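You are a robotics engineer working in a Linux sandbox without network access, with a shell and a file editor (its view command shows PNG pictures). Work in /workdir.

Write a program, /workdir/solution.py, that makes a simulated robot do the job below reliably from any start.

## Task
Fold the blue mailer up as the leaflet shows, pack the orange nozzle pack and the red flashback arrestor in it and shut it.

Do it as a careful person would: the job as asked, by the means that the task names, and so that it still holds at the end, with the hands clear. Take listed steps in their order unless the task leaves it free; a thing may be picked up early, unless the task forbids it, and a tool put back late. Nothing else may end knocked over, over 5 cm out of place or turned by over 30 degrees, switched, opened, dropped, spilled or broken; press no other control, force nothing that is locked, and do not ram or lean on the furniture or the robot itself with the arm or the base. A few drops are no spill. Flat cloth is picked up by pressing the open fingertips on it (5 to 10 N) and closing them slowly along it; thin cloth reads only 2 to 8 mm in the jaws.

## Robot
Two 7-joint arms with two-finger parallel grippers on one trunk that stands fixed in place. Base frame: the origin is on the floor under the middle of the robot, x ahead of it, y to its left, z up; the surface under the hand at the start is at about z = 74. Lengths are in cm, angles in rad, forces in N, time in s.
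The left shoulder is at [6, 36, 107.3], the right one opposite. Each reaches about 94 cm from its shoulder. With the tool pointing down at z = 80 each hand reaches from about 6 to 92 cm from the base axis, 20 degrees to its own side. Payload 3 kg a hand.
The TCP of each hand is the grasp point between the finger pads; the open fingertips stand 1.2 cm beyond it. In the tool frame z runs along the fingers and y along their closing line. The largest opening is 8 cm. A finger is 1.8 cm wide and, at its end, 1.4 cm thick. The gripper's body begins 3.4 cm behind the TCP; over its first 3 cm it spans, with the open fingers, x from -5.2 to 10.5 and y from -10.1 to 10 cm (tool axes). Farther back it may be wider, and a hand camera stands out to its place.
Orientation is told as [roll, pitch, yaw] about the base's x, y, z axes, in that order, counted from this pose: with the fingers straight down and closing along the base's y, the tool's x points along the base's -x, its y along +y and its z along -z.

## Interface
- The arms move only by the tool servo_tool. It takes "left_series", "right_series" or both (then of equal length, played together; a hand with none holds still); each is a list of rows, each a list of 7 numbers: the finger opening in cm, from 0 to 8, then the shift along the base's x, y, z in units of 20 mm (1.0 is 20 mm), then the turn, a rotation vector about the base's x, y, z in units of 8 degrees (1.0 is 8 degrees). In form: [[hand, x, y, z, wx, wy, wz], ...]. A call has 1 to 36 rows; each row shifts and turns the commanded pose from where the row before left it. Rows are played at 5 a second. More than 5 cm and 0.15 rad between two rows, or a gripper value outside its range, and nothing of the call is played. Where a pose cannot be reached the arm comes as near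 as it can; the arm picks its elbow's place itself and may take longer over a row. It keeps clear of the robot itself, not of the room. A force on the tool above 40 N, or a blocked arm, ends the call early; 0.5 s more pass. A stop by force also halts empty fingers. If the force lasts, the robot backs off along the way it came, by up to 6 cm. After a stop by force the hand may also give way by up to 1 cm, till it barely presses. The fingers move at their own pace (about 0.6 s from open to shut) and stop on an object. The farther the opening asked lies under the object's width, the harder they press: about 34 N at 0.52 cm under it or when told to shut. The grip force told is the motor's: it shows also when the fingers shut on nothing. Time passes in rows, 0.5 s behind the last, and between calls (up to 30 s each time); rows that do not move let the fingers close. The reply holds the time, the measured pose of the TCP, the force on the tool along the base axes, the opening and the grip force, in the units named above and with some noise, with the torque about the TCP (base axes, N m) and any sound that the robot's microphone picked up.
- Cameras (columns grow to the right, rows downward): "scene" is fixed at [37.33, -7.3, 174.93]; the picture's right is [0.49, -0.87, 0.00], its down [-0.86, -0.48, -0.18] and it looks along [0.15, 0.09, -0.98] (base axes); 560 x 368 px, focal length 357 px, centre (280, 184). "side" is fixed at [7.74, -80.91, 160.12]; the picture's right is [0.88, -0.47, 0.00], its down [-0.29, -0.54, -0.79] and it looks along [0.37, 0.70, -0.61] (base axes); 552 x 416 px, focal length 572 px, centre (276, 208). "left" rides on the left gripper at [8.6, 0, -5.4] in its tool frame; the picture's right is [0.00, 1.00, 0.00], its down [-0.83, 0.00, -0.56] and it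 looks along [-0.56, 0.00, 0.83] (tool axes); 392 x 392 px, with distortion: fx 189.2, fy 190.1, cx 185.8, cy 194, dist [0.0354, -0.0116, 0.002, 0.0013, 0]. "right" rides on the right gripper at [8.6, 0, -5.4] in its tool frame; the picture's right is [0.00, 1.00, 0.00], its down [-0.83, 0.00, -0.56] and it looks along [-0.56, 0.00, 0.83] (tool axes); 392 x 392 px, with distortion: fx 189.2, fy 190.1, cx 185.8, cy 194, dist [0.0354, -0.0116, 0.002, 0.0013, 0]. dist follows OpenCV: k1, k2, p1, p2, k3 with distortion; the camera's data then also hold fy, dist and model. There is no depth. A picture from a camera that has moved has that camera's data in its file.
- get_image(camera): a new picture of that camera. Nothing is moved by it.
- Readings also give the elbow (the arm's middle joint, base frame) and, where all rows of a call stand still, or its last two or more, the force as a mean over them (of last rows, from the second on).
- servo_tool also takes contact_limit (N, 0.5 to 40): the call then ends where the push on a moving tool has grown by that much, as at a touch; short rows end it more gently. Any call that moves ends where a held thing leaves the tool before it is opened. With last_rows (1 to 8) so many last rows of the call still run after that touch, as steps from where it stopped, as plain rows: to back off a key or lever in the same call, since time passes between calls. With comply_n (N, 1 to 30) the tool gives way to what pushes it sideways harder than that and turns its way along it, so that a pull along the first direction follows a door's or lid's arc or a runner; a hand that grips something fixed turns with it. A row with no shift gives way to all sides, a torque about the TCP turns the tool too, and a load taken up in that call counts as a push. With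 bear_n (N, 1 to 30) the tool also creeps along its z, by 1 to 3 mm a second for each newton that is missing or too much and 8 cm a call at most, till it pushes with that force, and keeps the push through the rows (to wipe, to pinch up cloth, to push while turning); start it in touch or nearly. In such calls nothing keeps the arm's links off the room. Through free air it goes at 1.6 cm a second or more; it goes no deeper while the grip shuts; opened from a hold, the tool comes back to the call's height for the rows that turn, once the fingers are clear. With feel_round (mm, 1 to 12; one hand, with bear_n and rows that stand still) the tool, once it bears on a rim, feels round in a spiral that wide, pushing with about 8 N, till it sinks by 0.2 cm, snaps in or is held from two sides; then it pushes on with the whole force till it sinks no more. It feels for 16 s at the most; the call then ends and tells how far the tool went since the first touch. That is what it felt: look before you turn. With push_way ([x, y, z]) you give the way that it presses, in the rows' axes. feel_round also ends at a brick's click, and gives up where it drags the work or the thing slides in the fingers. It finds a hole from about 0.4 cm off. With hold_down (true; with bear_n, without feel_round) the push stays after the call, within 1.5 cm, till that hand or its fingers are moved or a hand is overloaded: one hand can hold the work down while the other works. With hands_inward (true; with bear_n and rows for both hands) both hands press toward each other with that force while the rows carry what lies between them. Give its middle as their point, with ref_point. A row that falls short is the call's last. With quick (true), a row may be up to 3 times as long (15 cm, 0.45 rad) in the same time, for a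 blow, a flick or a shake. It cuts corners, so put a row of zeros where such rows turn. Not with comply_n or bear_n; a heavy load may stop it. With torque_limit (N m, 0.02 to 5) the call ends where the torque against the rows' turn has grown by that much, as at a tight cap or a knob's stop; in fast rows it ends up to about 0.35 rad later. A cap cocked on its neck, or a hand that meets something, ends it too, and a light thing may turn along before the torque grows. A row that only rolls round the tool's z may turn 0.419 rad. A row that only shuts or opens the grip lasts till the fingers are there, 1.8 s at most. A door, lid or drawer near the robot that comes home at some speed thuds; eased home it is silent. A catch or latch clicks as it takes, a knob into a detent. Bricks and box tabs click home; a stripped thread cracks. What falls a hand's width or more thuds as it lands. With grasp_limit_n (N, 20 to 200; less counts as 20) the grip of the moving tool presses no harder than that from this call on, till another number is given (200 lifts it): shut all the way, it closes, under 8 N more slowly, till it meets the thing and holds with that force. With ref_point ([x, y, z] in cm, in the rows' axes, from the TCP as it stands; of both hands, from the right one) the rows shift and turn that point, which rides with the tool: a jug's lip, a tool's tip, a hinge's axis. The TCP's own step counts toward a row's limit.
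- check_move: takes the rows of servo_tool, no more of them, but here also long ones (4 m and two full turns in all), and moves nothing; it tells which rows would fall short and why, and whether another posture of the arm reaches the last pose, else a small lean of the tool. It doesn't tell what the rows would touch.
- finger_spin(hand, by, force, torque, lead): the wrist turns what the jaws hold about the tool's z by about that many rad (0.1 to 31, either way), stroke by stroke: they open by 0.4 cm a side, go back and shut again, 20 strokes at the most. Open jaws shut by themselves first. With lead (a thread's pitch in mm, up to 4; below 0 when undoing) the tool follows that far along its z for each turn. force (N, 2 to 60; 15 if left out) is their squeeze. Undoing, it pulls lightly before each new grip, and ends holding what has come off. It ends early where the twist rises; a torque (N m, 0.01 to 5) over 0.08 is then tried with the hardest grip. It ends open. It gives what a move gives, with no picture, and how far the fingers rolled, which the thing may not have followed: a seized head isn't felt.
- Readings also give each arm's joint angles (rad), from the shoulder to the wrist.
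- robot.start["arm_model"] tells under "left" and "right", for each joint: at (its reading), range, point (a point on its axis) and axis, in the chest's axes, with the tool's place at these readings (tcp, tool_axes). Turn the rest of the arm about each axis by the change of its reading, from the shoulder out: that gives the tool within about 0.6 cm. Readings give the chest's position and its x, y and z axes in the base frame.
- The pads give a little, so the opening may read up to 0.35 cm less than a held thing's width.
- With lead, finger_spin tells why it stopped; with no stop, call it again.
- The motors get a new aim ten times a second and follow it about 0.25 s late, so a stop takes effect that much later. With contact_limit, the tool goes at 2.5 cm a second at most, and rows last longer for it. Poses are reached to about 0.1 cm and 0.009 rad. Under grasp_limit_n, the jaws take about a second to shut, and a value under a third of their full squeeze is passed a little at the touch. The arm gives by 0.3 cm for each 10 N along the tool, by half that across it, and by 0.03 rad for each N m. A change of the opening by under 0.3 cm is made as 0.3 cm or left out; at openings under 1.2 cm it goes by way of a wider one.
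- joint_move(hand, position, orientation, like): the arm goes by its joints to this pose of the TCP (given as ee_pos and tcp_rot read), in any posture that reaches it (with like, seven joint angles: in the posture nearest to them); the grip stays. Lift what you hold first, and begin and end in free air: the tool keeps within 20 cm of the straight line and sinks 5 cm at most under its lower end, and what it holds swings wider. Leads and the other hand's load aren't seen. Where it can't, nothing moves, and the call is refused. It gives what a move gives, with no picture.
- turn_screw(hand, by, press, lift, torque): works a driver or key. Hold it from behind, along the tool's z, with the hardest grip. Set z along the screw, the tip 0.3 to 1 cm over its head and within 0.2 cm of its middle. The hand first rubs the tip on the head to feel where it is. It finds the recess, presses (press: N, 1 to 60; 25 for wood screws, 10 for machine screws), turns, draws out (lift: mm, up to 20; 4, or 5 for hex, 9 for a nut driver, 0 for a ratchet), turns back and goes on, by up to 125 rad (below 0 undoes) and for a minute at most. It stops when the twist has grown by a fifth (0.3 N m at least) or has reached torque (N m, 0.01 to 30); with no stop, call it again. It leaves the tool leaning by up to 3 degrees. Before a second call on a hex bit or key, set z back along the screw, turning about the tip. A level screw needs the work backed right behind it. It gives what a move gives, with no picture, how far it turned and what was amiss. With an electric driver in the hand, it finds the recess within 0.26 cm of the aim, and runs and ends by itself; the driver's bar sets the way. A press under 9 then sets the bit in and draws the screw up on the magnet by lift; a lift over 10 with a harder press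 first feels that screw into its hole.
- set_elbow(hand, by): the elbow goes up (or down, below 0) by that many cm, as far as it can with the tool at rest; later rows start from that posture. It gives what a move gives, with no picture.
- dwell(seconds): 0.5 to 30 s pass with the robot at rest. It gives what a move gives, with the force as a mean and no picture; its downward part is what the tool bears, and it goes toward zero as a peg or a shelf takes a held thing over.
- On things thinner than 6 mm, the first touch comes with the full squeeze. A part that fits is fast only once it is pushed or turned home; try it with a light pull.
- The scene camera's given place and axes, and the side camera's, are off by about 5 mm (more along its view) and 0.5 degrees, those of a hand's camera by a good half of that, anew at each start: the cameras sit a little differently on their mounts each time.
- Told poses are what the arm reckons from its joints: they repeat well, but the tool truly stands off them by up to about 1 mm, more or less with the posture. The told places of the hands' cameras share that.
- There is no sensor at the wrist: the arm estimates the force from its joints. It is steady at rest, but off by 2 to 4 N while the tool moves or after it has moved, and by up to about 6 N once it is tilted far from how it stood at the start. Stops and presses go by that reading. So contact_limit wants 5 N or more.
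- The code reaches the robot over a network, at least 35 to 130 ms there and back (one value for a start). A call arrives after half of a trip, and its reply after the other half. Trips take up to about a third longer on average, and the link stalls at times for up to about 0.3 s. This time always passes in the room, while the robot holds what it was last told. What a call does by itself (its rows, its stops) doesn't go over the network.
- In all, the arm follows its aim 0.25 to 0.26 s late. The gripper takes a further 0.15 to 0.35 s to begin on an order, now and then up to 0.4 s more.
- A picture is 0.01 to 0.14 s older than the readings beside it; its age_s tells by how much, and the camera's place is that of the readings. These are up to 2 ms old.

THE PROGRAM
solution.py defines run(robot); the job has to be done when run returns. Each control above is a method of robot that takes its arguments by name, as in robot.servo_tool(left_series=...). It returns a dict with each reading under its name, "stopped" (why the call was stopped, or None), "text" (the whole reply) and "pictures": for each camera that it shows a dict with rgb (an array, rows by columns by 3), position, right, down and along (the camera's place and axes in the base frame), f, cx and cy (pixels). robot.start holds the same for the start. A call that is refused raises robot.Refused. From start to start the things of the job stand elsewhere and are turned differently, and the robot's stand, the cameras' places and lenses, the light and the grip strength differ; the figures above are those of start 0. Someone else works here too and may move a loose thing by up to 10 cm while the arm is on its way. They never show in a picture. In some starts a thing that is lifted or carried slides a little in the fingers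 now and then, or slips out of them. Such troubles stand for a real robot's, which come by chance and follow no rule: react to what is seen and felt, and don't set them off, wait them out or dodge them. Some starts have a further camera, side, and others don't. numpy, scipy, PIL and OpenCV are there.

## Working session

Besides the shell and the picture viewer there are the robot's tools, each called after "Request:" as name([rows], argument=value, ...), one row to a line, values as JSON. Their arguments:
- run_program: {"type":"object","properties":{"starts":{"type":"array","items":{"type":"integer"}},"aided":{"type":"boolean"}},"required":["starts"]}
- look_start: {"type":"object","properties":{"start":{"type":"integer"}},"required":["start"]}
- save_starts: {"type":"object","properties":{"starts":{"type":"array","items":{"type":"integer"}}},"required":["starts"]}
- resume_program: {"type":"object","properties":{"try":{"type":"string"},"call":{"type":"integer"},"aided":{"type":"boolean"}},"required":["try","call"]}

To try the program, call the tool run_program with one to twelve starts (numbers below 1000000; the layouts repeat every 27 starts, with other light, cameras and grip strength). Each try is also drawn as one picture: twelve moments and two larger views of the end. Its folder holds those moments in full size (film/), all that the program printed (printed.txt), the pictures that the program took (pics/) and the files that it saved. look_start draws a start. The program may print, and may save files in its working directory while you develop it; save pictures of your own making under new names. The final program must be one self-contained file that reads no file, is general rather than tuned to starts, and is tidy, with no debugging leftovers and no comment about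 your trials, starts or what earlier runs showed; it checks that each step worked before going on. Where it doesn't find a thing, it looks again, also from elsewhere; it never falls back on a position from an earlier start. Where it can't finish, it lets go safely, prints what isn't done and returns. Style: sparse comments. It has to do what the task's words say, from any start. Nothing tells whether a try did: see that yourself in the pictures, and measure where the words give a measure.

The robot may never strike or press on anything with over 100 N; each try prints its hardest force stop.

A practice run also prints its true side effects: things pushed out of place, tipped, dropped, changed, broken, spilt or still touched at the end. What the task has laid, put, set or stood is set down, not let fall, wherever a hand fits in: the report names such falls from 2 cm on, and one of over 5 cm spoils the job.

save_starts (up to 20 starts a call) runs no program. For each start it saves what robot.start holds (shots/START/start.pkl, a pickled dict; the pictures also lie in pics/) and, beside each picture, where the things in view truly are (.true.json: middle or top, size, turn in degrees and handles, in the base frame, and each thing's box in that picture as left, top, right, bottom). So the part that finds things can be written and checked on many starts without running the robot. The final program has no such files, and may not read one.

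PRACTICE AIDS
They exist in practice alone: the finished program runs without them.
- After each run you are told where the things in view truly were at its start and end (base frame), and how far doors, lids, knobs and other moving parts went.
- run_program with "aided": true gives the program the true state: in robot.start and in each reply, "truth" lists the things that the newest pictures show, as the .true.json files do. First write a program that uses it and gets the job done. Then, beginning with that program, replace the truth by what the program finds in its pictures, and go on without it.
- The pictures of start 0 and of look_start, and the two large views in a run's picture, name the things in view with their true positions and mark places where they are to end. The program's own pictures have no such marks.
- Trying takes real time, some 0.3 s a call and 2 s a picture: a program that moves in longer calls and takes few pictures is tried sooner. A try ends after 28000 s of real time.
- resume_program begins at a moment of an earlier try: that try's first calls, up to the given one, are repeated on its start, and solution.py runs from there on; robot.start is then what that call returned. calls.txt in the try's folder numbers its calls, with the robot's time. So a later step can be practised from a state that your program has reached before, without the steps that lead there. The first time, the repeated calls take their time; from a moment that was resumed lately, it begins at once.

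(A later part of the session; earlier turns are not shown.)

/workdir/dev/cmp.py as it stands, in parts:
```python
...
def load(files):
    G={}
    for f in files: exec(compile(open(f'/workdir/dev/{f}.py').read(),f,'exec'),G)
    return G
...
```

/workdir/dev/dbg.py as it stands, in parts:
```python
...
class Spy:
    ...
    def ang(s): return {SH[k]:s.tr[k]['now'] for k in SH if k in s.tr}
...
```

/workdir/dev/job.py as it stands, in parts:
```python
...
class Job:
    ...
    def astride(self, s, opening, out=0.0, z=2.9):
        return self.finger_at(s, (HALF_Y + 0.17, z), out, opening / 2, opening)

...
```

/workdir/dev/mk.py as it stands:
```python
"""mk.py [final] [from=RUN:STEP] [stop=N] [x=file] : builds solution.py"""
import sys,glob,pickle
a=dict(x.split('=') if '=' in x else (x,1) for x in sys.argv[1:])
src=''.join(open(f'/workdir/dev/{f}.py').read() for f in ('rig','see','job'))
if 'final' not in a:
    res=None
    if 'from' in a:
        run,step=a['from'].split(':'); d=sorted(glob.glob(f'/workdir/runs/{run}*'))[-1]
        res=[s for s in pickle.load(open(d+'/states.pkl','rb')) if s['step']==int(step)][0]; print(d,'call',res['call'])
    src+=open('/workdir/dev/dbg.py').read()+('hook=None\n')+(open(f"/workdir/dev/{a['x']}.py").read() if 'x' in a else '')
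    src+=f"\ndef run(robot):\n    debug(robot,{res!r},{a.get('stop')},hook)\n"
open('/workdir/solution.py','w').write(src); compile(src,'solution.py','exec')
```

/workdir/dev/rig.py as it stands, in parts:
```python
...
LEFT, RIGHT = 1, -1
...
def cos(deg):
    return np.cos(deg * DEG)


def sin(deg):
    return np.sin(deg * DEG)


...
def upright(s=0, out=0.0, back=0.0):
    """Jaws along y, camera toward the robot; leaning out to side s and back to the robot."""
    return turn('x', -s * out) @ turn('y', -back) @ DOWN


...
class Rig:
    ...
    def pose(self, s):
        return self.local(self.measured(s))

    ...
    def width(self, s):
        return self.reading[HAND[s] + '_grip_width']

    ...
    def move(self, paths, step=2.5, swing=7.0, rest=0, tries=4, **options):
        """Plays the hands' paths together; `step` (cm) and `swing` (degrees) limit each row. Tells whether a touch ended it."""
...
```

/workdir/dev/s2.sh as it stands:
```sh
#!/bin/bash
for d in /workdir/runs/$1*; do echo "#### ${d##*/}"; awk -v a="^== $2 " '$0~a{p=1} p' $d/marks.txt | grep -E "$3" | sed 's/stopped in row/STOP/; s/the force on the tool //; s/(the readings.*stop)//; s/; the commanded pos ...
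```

```bash
cd /workdir; cat > dev/t.py <<'E'
import glob,pickle,numpy as np,os
np.set_printoptions(precision=2,suppress=True,linewidth=220)
for d in sorted(glob.glob('runs/05[68]*')+glob.glob('runs/06*')):
    log=pickle.load(open(d+'/log.pkl','rb'))
    idx=[i for i,e in enumerate(log) if e['tag'].startswith('back_wall') and e['ang'].get('B',0)>125]
    if not idx: continue
    i=idx[0]; j=i
    while log[j+1]['tag'].startswith('back_wall') and log[j+1]['ang'].get('B',0)>125: j+=1
    o=''
    for e in (log[i],log[j]):
        R,t=e['floor']; t=np.r_[t[:2],74]; p=R.T@(e['pose']['left'][0]-t); B=e['ang']['B']; L=e['ang']['Lid']+B
        h=np.array([6.15+6.3*np.cos(np.radians(B)),0.15+6.3*np.sin(np.radians(B))]); u=np.array([np.cos(np.radians(L)),np.sin(np.radians(L))])
        o+=' | B%.0f L%.0f along%.2f y%.1f F%s rF%s z%.1f'%(B,L,(p[::2]-h)@u,p[1],np.round(e['F']['left']).astype(int),np.round(e['F']['right']).astype(int),e['floor'][1][2]-74.15)
    rest=[e['ang']['B'] for e in log[j:] if e['tag'].startswith('front_wall')][:1]
    print(os.path.basename(d)[:3],d[-3:],o,'rest',rest)
E
python3 dev/t.py
```

```text
056 105  | B131 L97 along7.26 y12.7 F[2 5 6] rF[ 2 -3 12] z-0.1 | B160 L96 along7.23 y12.7 F[-2  7 15] rF[ 2 -3 12] z-0.1 rest [84.5]
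056 116  | B130 L97 along7.22 y12.7 F[-1  5  2] rF[-1 -3 14] z-0.1 | B159 L96 along7.21 y12.7 F[-5  4 10] rF[-1 -2 14] z-0.1 rest [85.0]
056 119  | B129 L98 along7.19 y12.7 F[2 2 6] rF[ 1 -2 14] z-0.1 | B158 L97 along7.00 y12.7 F[1 4 8] rF[ 1 -1 14] z-0.1 rest [83.4]
056 122  | B131 L97 along7.33 y12.6 F[0 0 6] rF[-1 -1 12] z-0.1 | B160 L96 along7.33 y12.6 F[-1  0 12] rF[-1 -1 13] z-0.1 rest [89.9]
056 127  | B135 L95 along7.76 y12.5 F[-2  4 16] rF[-2 -1 19] z-0.1 | B161 L95 along7.76 y12.5 F[-3  4 23] rF[-1 -1 18] z-0.1 rest [90.4]
058 105  | B133 L96 along7.55 y12.7 F[-2  5 14] rF[-1 -2 10] z-0.1 | B160 L95 along7.56 y12.7 F[-2  4 16] rF[-1 -1 10] z-0.1 rest [90.3]
058 119  | B135 L94 along7.88 y12.6 F[-5  1 14] rF[-1 -2 14] z-0.1 | B161 L95 along7.49 y12.6 F[-2  0 18] rF[-3  0 14] z-0.1 rest [90.5]
058 127  | B140 L92 along8.31 y12.5 F[-7  6 23] rF[-2 -3 15] z-0.1 | B159 L95 along8.30 y12.5 F[-1  0 13] rF[-2  1 15] z-0.1 rest [87.8]
058 130  | B135 L94 along7.90 y12.8 F[-4  0 16] rF[-1 -2 13] z-0.1 | B161 L94 along7.90 y12.7 F[-3  0 21] rF[-1 -2 13] z-0.1 rest [90.2]
058 133  | B136 L95 along7.84 y12.8 F[-3  4 15] rF[-1 -2 12] z-0.1 | B161 L95 along7.83 y12.7 F[-2  1 24] rF[-1 -2 12] z-0.1 rest [90.6]
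058 136  | B135 L94 along7.79 y12.6 F[-3  5 17] rF[-3  0 13] z-0.1 | B155 L96 along6.82 y12.5 F[ 0  2 12] rF[-3  0 14] z-0.1 rest [86.3]
060 140  | B136 L95 along8.07 y12.9 F[-6  4 16] rF[-4 -2 15] z-0.1 | B162 L95 along8.05 y12.9 F[-3  4 22] rF[-4 -3 15] z-0.1 rest [90.5]
060 142  | B135 L95 along7.95 y12.8 F[-6  4 18] rF[-1 -2 12] z-0.1 | B148 L96 along7.80 y12.8 F[-4  1 10] rF[ 1  2 14] z-0.1 rest [87.2]
060 144  | B135 L95 along7.87 y12.7 F[-7  5 18] rF[ 1 -2 14] z-0.1 | B150 L96 along7.85 y12.7 F[-2  0  7] rF[ 2  1 15] z-0.1 rest [87.6]
060 145  | B136 L94 along8.00 y12.9 F[-4  7 19] rF[-3 -4 16] z-0.1 | B161 L95 along8.00 y12.9 F[-4  5 26] rF[-2 -4 15] z-0.1 rest [90.3]
060 147  | B135 L94 along7.94 y12.7 F[-6  4 17] rF[-2  0 10] z-0.1 | B149 L96 along7.83 y12.6 F[-1  2  8] rF[ 0 -1 12] z-0.1 rest [88.3]
060 148  | B137 L94 along8.09 y12.7 F[-6  3 17] rF[-2 -4 12] z-0.1 | B162 L94 along7.93 y12.6 F[-5  1 26] rF[-1 -2 11] z-0.1 rest [90.4]
060 150  | B140 L93 along8.49 y12.7 F[-9  6 25] rF[-2 -2 18] z-0.1 | B162 L94 along8.42 y12.8 F[-9  5 37] rF[-1 -2 17] z-0.1 rest [90.8]
060 151  | B135 L94 along7.97 y12.8 F[-9  5 20] rF[-2 -5 14] z-0.1 | B162 L94 along7.97 y12.7 F[-8  7 24] rF[-2 -5 14] z-0.1 rest [90.8]
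061 152  | B137 L93 along8.10 y12.5 F[-8  4 18] rF[ 0  0 13] z-0.1 | B162 L94 along8.07 y12.5 F[-5  2 24] rF[ 1  0 13] z-0.1 rest [90.6]
061 153  | B136 L94 along7.98 y12.8 F[-4  6 18] rF[-5  0 13] z-0.1 | B160 L94 along7.46 y12.7 F[-3  4 16] rF[-5  0 13] z-0.1 rest [89.8]
061 154  | B136 L93 along8.07 y12.6 F[-5  4 22] rF[ 0 -1 11] z-0.1 | B162 L93 along8.06 y12.6 F[-2  4 30] rF[ 0 -1 11] z-0.1 rest [90.5]
061 155  | B135 L95 along7.88 y12.7 F[-4  7 16] rF[-2 -4 12] z-0.1 | B159 L96 along7.29 y12.7 F[-1  4 12] rF[-2 -4 13] z-0.1 rest [88.9]
061 156  | B135 L94 along8.00 y12.8 F[-7  5 17] rF[-1 -2 14] z-0.1 | B162 L94 along8.00 y12.8 F[-4  4 22] rF[-1 -2 14] z-0.1 rest [90.4]
061 157  | B135 L94 along7.98 y12.6 F[-7  1 18] rF[ 0  0 11] z-0.1 | B161 L94 along7.94 y12.6 F[-4  1 23] rF[ 0  0 11] z-0.1 rest [90.1]
061 158  | B134 L92 along7.93 y12.7 F[-10   4  22] rF[-2  2 11] z-0.1 | B155 L90 along7.90 y12.7 F[-2  4  7] rF[-1 -1 15] z-0.1 rest [90.1]
061 160  | B137 L94 along8.01 y12.7 F[-4  5 17] rF[-3 -3 14] z-0.1 | B161 L95 along7.79 y12.7 F[-3  4 20] rF[-3 -2 14] z-0.1 rest [90.3]
062 161  | B135 L94 along7.98 y12.6 F[-5  7 17] rF[-1 -2 12] z-0.1 | B148 L95 along7.95 y12.6 F[-1  1  9] rF[ 0 -4 18] z-0.1 rest [81.2]
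062 162  | B136 L94 along7.95 y12.7 F[-6  6 18] rF[-3 -4 13] z-0.1 | B146 L95 along7.94 y12.7 F[-2  3 10] rF[-5 -2 13] z-0.1 rest [80.1]
062 163  | B137 L95 along8.13 y12.7 F[-4  4 14] rF[-1 -3 13] z-0.1 | B161 L96 along7.72 y12.6 F[-3  2 17] rF[-1 -3 13] z-0.1 rest [90.5]
062 164  | B135 L95 along7.83 y12.7 F[-5  7 16] rF[ 0 -2 14] z-0.1 | B161 L95 along7.80 y12.6 F[-4  8 21] rF[ 0 -2 13] z-0.1 rest [90.3]
062 165  | B130 L96 along7.51 y12.7 F[-2  3 15] rF[-1 -1 14] z-0.1 | B156 L96 along7.09 y12.7 F[-2  3 12] rF[-1 -1 14] z-0.1 rest [85.9]
062 166  | B132 L96 along7.46 y12.4 F[ 0  1 11] rF[-2 -4 10] z-0.1 | B144 L97 along7.45 y12.5 F[-1  1  8] rF[-2 -5 14] z-0.1 rest []
```

```bash
cd /workdir; cat > dev/t.py <<'E'
import glob,pickle,numpy as np,os
for d in sorted(glob.glob('runs/05[68]*')+glob.glob('runs/06*')):
    log=pickle.load(open(d+'/log.pkl','rb'))
    idx=[i for i,e in enumerate(log) if e['tag'].startswith('side:') and not log[i+1]['tag'].startswith('side:')]
    if not idx: continue
    i=idx[0]; j=max(k for k in range(i) if log[k]['tag'].startswith('raise_side'))
    a=log[i]['ang']; b=log[j]['ang']; k=max(k for k in range(i) if log[k]['tag'].startswith('pinch_front'))
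    mx=max(e['ang'].get('B',0) for e in log)
    print(os.path.basename(d)[:3],d[-3:],'maxB %.0f B %.0f %.0f %.0f F %.0f T %.0f I %.0f'%(mx,log[k]['ang']['B'],b['B'],a['B'],a['F'],a['lT'],a['lI']))
E
python3 dev/t.py | sort -k6 -n; awk '/^== 1/{p=1} p' runs/062_start165/marks.txt | grep -v has_moved| sed 's/stopped in row/STOP/; s/the force on the tool //; s/(the readings.*stop)//; s/; the commanded pose is now the measured one//; s/; the commanded.*line//' | cut -c1-130 | grep -v -E "pinch|close|slide|ears|front_wall" | head -75 | awk 'NR<16 || NR>24'
```

```text
062 162 maxB 147 B 80 74 74 F 90 T 34 I 94
062 161 maxB 151 B 81 76 76 F 90 T 42 I 91
056 116 maxB 159 B 83 81 83 F 90 T 83 I 53
058 130 maxB 161 B 83 82 83 F 90 T 79 I 56
062 165 maxB 156 B 83 80 81 F 90 T 66 I 71
058 105 maxB 160 B 84 82 84 F 90 T 87 I 47
058 127 maxB 159 B 84 81 82 F 90 T 94 I 1
058 133 maxB 161 B 84 83 84 F 90 T 86 I 46
058 136 maxB 155 B 84 81 82 F 90 T 69 I 66
060 142 maxB 158 B 84 81 82 F 90 T 76 I 60
060 144 maxB 158 B 84 80 81 F 90 T 70 I 64
060 145 maxB 161 B 84 82 85 F 90 T 92 I 40
060 147 maxB 158 B 84 81 82 F 90 T 74 I 58
060 150 maxB 162 B 84 83 84 F 90 T 89 I 41
061 153 maxB 160 B 84 82 86 F 90 T 95 I 39
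061 156 maxB 162 B 84 82 84 F 90 T 88 I 44
056 122 maxB 160 B 85 82 83 F 90 T 83 I 50
061 152 maxB 162 B 85 83 84 F 90 T 90 I 42
061 155 maxB 159 B 85 82 85 F 90 T 91 I 40
061 157 maxB 161 B 85 83 85 F 90 T 92 I 39
061 158 maxB 161 B 85 83 84 F 90 T 90 I 42
056 127 maxB 161 B 86 83 84 F 90 T 87 I 45
058 119 maxB 161 B 86 84 84 F 90 T 90 I 40
060 151 maxB 162 B 86 83 84 F 90 T 89 I 44
061 154 maxB 162 B 86 83 84 F 90 T 90 I 41
061 160 maxB 161 B 86 84 85 F 90 T 92 I 40
062 163 maxB 161 B 86 84 86 F 90 T 98 I 35
062 164 maxB 161 B 86 83 84 F 90 T 88 I 42
060 140 maxB 162 B 87 84 85 F 90 T 95 I 37
060 148 maxB 162 B 87 84 85 F 90 T 91 I 40
== 1 fold the back wall up call 51 clock 97 real 81
[52] park:539 Lid=20
[60] scoop_lid:748 B=40 Lid=43 lW=14
[62] back_wall:760 B=85 Lid=35 lW=23
[63] retreat:697 Lid=25 lW=13
[64] draw_back:639 B=39 lW=7
[68] lift_off:635 Lid=15
   look:587 share 0.91 n2 2.1s x+0.09 y-0.07 yaw+0.83 B38(39) Lid54(53) F1(1)
[80] scoop_lid:748 B=58
[82] back_wall:760 B=130 Lid=-34
[83] back_wall:763 B=153 Lid=-57 lBe=-51
[84] back_wall:764 Lid=-60 lBe=-61
[85] back_wall:765 B=81 Lid=-22 lBe=-33 rBe=-33
[88] hold_down:631 @47.6,8.4,0.0 y2 t1
[89] tilt:771 F=62 Lid=-60 @44.3,8.3,5.4 y2 t62
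== 5 fold and lock the left side call 153 clock 374 real 346
[162] raise_side:872 B=80 rO=11 @48.0,8.1,1.9 y1 t11
[164] raise_side:874 lO=24 lT=13 lI=12 rO=1 @48.0,8.2,0.0 y1
[165] raise_side:875 lO=36 lT=27
[166] raise_side:876 lFe=98 lO=91 lT=35
[167] raise_side:877 lT=41
[168] side:930 lFe=95 lT=66 lI=71
[169] lock_side:898 g2.27/0.30 lFe=92 lBe=90 lI=96
[170] lock_side:900 NOTE STOP 4 (left hand): the held thing left the tool g1.54/0.30 lI=106
[171] lock_side:900 g1.51/0.30
[172] lock_side:900 g1.38/0.30 lI=111
[173] lock_side:901 g1.22/0.30 lI=115
[174] lock_side:904 g0.89/0.30 B=83
[175] lock_side:909 g1.54/0.30 lT=62 lI=112
[176] lock_side:911 g1.51/0.30 lT=70 lI=106
[177] lock_side:912 g0.92/0.30 lI=110
[178] lock_side:913 g1.54/0.30 lI=108
[179] lock_side:914 g1.51/0.30 lF26 lI=105
[180] lock_side:909 g1.54/0.30 lT=65 lI=109 @47.9,8.5,-0.1 y2
[181] lock_side:911 g1.54/0.30 lT=71 lI=103
[182] lock_side:912 g0.92/0.30 lI=110
[183] lock_side:913 g1.54/0.30 lT=67
[184] lock_side:914 g1.51/0.30 lT=70 lI=105
[185] lock_side:909 g1.54/0.30 lT=65 lI=108
[186] lock_side:911 g1.54/0.30 lT=71 lI=103
[187] lock_side:912 g0.92/0.30 lI=110
[188] lock_side:913 g1.54/0.30 lT=67
[189] lock_side:914 g1.51/0.30 lT=70 lI=105
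[190] lock_side:909 g1.54/0.30 lT=65 lI=108
[191] lock_side:911 g1.54/0.30 lT=70 lI=105
[192] lock_side:912 g0.92/0.30 lI=111
[193] lock_side:913 g1.54/0.30 lT=67
[194] lock_side:914 g1.51/0.30 lT=70 lI=105
[195] lock_side:922 g3.05/0.30 lT=60
[196] lift_off:635 lO=51 lT=39 lI=67
[197] free_front:670 F=84
   look:587 share 0.83 n2 3.0s x+0.14 y-0.03 yaw+0.46 B84(83) Lid51(50) F84(84) lBe94(88) lFe95(90) lT43(39) lI61(67)
[210] raise_curled_side:892 lO=90
[211] side:930 lT=51 lI=87
[212] lock_side:898 g2.24/0.30 lT=55 lI=106
[213] lock_side:900 g1.38/0.30 lI=120
[214] lock_side:901 g1.19/0.30 lT=59
[215] lock_side:904 g0.89/0.30
[216] lock_side:909 g1.51/0.30 lI=115
[217] lock_side:911 g1.51/0.30 lT=66 lI=109
[218] lock_side:912 g0.92/0.30 lT=68
[219] lock_side:913 g1.54/0.30
[220] lock_side:914 g1.51/0.30 lI=105
[221] lock_side:909 g1.54/0.30 lT=64 lI=110
[222] lock_side:911 g1.51/0.30 lT=71 lI=104
[223] lock_side:912 g0.92/0.30 lI=110
```

```bash
cd /workdir; cat > dev/x4.py <<'E'
def hook(job):
    rig=job.rig; s=LEFT; astride=partial(job.astride,s)
    def show(t):
        a=rig.robot.ang(); print(t,'O%.1f T%.1f I%.1f B%.1f Be%.1f g%.2f'%(a['lO'],a['lT'],a['lI'],a['B'],a['lBe'],rig.width(s)),np.round(rig.reading['left_wrist_force']),rig.pose(s)[0],rig.clicks)
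    def go(t,*a,**k):
        try: rig.move(*a,**k)
        except Trouble as e: print('TROUBLE',str(e)[:80])
        show(t)
    go('open',{s:(astride(1)[0],upright(),1.5)},swing=2,rest=4,grasp_limit_n=200)
    for z,lim in ((2.1,20),(2.0,35),(1.73,35),(1.73,200)):
        go('down%.1f'%z,{s:(astride(1,z=z)[0],)},step=0.3,rest=2)
        go('squeeze%d'%lim,{s:(None,None,0)},rest=6,grasp_limit_n=lim)
        go('more',{s:(astride(1,z=z-0.45)[0],)},step=0.15,rest=2)
        go('open',{s:(None,None,1.5)},rest=4,grasp_limit_n=200)
        if rig.clicks>=2: break
        go('up',{s:(astride(1)[0],)},rest=2)
E
python3 dev/mk.py from=062_start165:5 stop=5 x=x4
```

```text
/workdir/runs/062_start165 call 153
```

Request:
resume_program(try="062_start165", call=174, aided=true)

```text
start 165: the program ran to its end; ended at 462 s after 23 calls; force stops 0; side effects: mailer front is still touched; mailer left inner is still touched; picture: runs/063_start165/film.png
truly, at the start (base frame, cm): blue mailer middle [47.5, 8.0, 74.1], turned -90.0 degrees; orange nozzle pack middle [55.3, 45.9, 74.9], turned 146.0 degrees; blue mailer inside top [47.9, 8.0, 74.3], turned -90.0 degrees; red flashback arrestor middle [54.7, -21.5, 75.0], turned -62.0 degrees; blue mailer right wall top middle [47.5, -8.5, 74.1], turned to 0.0 degrees (shut 90.0, open 0.0); blue mailer right inner wall middle [47.5, -11.9, 74.1], turned to 0.0 degrees (shut 90.0, open 0.0); blue mailer right outer wall middle [47.5, -5.0, 74.1], turned to 0.0 degrees (shut 90.0, open 0.0); blue mailer right back ear middle [56.7, -4.2, 74.1], turned to 0.0 degrees (shut 90.0, open 0.0); blue mailer left inner wall middle [47.5, 27.9, 74.1], turned to 0.0 degrees (shut 90.0, open 0.0); blue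 mailer left wall top middle [47.5, 24.5, 74.1], turned to 0.0 degrees (shut 90.0, open 0.0); blue mailer right front ear middle [38.3, -4.2, 74.1], turned to -0.0 degrees (shut 90.0, open 0.0); blue mailer left outer wall middle [47.5, 21.0, 74.1], turned to 0.0 degrees (shut 90.0, open 0.0); blue mailer left back ear middle [56.7, 20.3, 74.1], turned to 0.0 degrees (shut 90.0, open 0.0); blue mailer right lid wing middle [66.0, -3.0, 74.1], turned to 0.0 degrees (shut 90.0, open 0.0); blue mailer back wall middle [56.8, 8.0, 74.1], turned to -0.0 degrees (shut 90.0, open 0.0); blue mailer left front ear middle [38.3, 20.3, 74.1], turned to -0.0 degrees (shut 90.0, open 0.0)
truly, at the end (base frame, cm): blue mailer middle [47.9, 8.4, 74.2], turned -88.0 degrees; orange nozzle pack middle [55.3, 45.9, 74.9], turned 146.0 degrees; blue mailer inside top [48.3, 8.4, 74.3], turned -88.0 degrees; red flashback arrestor middle [54.8, -25.7, 75.0], turned -62.0 degrees; blue mailer left inner wall middle [47.5, 17.4, 77.7], turned to 110.1 degrees (shut 90.0, open 0.0); blue mailer left outer wall middle [47.5, 18.3, 77.3], turned to 89.8 degrees (shut 90.0, open 0.0); blue mailer left wall top middle [47.5, 18.0, 80.6], turned to 64.5 degrees (shut 90.0, open 0.0); blue mailer left back ear middle [51.3, 18.1, 77.5], turned to 89.6 degrees (shut 90.0, open 0.0); blue mailer left front ear middle [44.1, 17.8, 77.2], turned to 89.6 degrees (shut 90.0, open 0.0); blue mailer right front ear middle [44.8, -1.0, 77.2], turned to 94.5 degrees (shut 90.0, open 0.0); blue mailer front wall middle [41.7, 8.2, 77.3], turned to 89.6 degrees (shut 90.0, open 0.0); blue mailer right back ear middle [52.0, -0.8, 77.5], turned to 93.2 degrees (shut 90.0, open 0.0); blue mailer back wall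 middle [54.4, 8.7, 77.3], turned to 83.3 degrees (shut 90.0, open 0.0); blue mailer right outer wall middle [48.4, -4.6, 74.2], turned to 0.5 degrees (shut 90.0, open 0.0); blue mailer left lid wing middle [58.0, 19.8, 85.3], turned to 5.0 degrees (shut 90.0, open 0.0); blue mailer right wall top middle [48.5, -8.1, 74.2], turned to 0.3 degrees (shut 90.0, open 0.0)
truly, parts that move: blue mailer right wall top turns from 90 (shut) to 0 (open) degrees: 0 at the start, -0.5 to 0.3 on the way, 0.3 at the end; blue mailer right inner wall turns from 90 (shut) to 0 (open) degrees: 0 at the start, 0 to 0.5 on the way, 0.4 at the end; blue mailer right outer wall turns from 90 (shut) to 0 (open) degrees: 0 at the start, 0 to 11.1 on the way, 0.5 at the end; blue mailer right back ear turns from 90 (shut) to 0 (open) degrees: 0 at the start, -33 to 164.2 on the way, 93.2 at the end; blue mailer left inner wall turns from 90 (shut) to 0 (open) degrees: 0 at the start, 0 to 114.9 on the way, 110.1 at the end; blue mailer left wall top turns from 90 (shut) to 0 (open) degrees: 0 at the start, -0.5 to 71.2 on the way, 64.5 at the end; blue mailer right front ear turns from 90 (shut) to 0 (open) degrees: -0 at the start, -13.3 to 164.5 on the way, 94.5 at the end; blue mailer left outer wall turns from 90 (shut) to 0 (open) degrees: 0 at the start, 0 to 90.7 on the way, 89.8 at the end
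open O89.9 T61.9 I112.7 B82.8 Be89.6 g1.54 [-3. -2.  2.] [0.03 9.49 4.02] 0
down2.1 O89.7 T65.7 I109.2 B82.9 Be89.5 g1.51 [-3. -1.  8.] [0.1  9.42 3.47] 0
squeeze20 O90.1 T67.0 I113.0 B83.0 Be89.7 g0.92 [-1. -2.  7.] [0.04 9.49 3.47] 0
more O90.1 T67.0 I113.0 B83.0 Be89.7 g0.92 [-7.  1. 22.] [0.05 9.49 3.47] 0
open O89.8 T65.2 I110.1 B83.0 Be89.6 g1.54 [-2. -2.  2.] [0.12 9.46 3.48] 0
up O89.7 T62.8 I110.9 B83.0 Be89.6 g1.54 [-1. -2.  0.] [-0.04  9.48  3.95] 0
down2.0 O89.6 T69.9 I104.7 B83.0 Be89.6 g1.54 [-6. -2. 10.] [0.02 9.45 3.38] 0
squeeze35 O90.0 T68.6 I111.4 B83.1 Be89.6 g0.92 [-4. -1. 11.] [0.08 9.51 3.43] 0
more O90.0 T68.6 I111.4 B83.1 Be89.6 g0.92 [-6.  1. 24.] [0.08 9.51 3.43] 0
open O89.7 T66.4 I108.7 B83.1 Be89.6 g1.54 [-1. -3.  2.] [0.07 9.46 3.45] 0
up O89.8 T63.8 I110.9 B83.1 Be89.6 g1.54 [-1. -3. -0.] [0.04 9.49 4.02] 0
down1.7 O89.5 T71.2 I103.1 B83.1 Be89.6 g1.54 [-3. -3. 16.] [0.08 9.38 3.39] 0
squeeze35 O90.0 T70.0 I110.1 B83.2 Be89.6 g0.92 [-4. -0. 17.] [0.11 9.5  3.42] 0
more O90.0 T70.6 I109.5 B83.2 Be89.6 g0.92 [-7.  1. 30.] [0.12 9.5  3.41] 0
open O89.7 T67.4 I107.7 B83.3 Be89.6 g1.54 [-2. -3.  3.] [0.12 9.46 3.45] 0
up O89.7 T64.3 I109.5 B83.2 Be89.6 g1.54 [-1. -2.  0.] [-0.02  9.5   4.03] 0
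down1.7 O89.6 T70.7 I104.2 B83.2 Be89.6 g1.54 [-8. -1. 16.] [0.03 9.47 3.38] 0
squeeze200 O90.0 T70.0 I110.0 B83.2 Be89.6 g0.92 [-5.  1. 16.] [0.12 9.48 3.41] 0
more O90.0 T70.9 I109.2 B83.3 Be89.6 g0.92 [-7.  2. 28.] [0.13 9.48 3.4 ] 0
open O89.7 T66.8 I108.2 B83.3 Be89.6 g1.54 [-2. -2.  3.] [0.13 9.44 3.45] 0
up O89.8 T64.5 I110.2 B83.3 Be89.6 g1.54 [-1. -1. -1.] [0.02 9.51 4.06] 0
```

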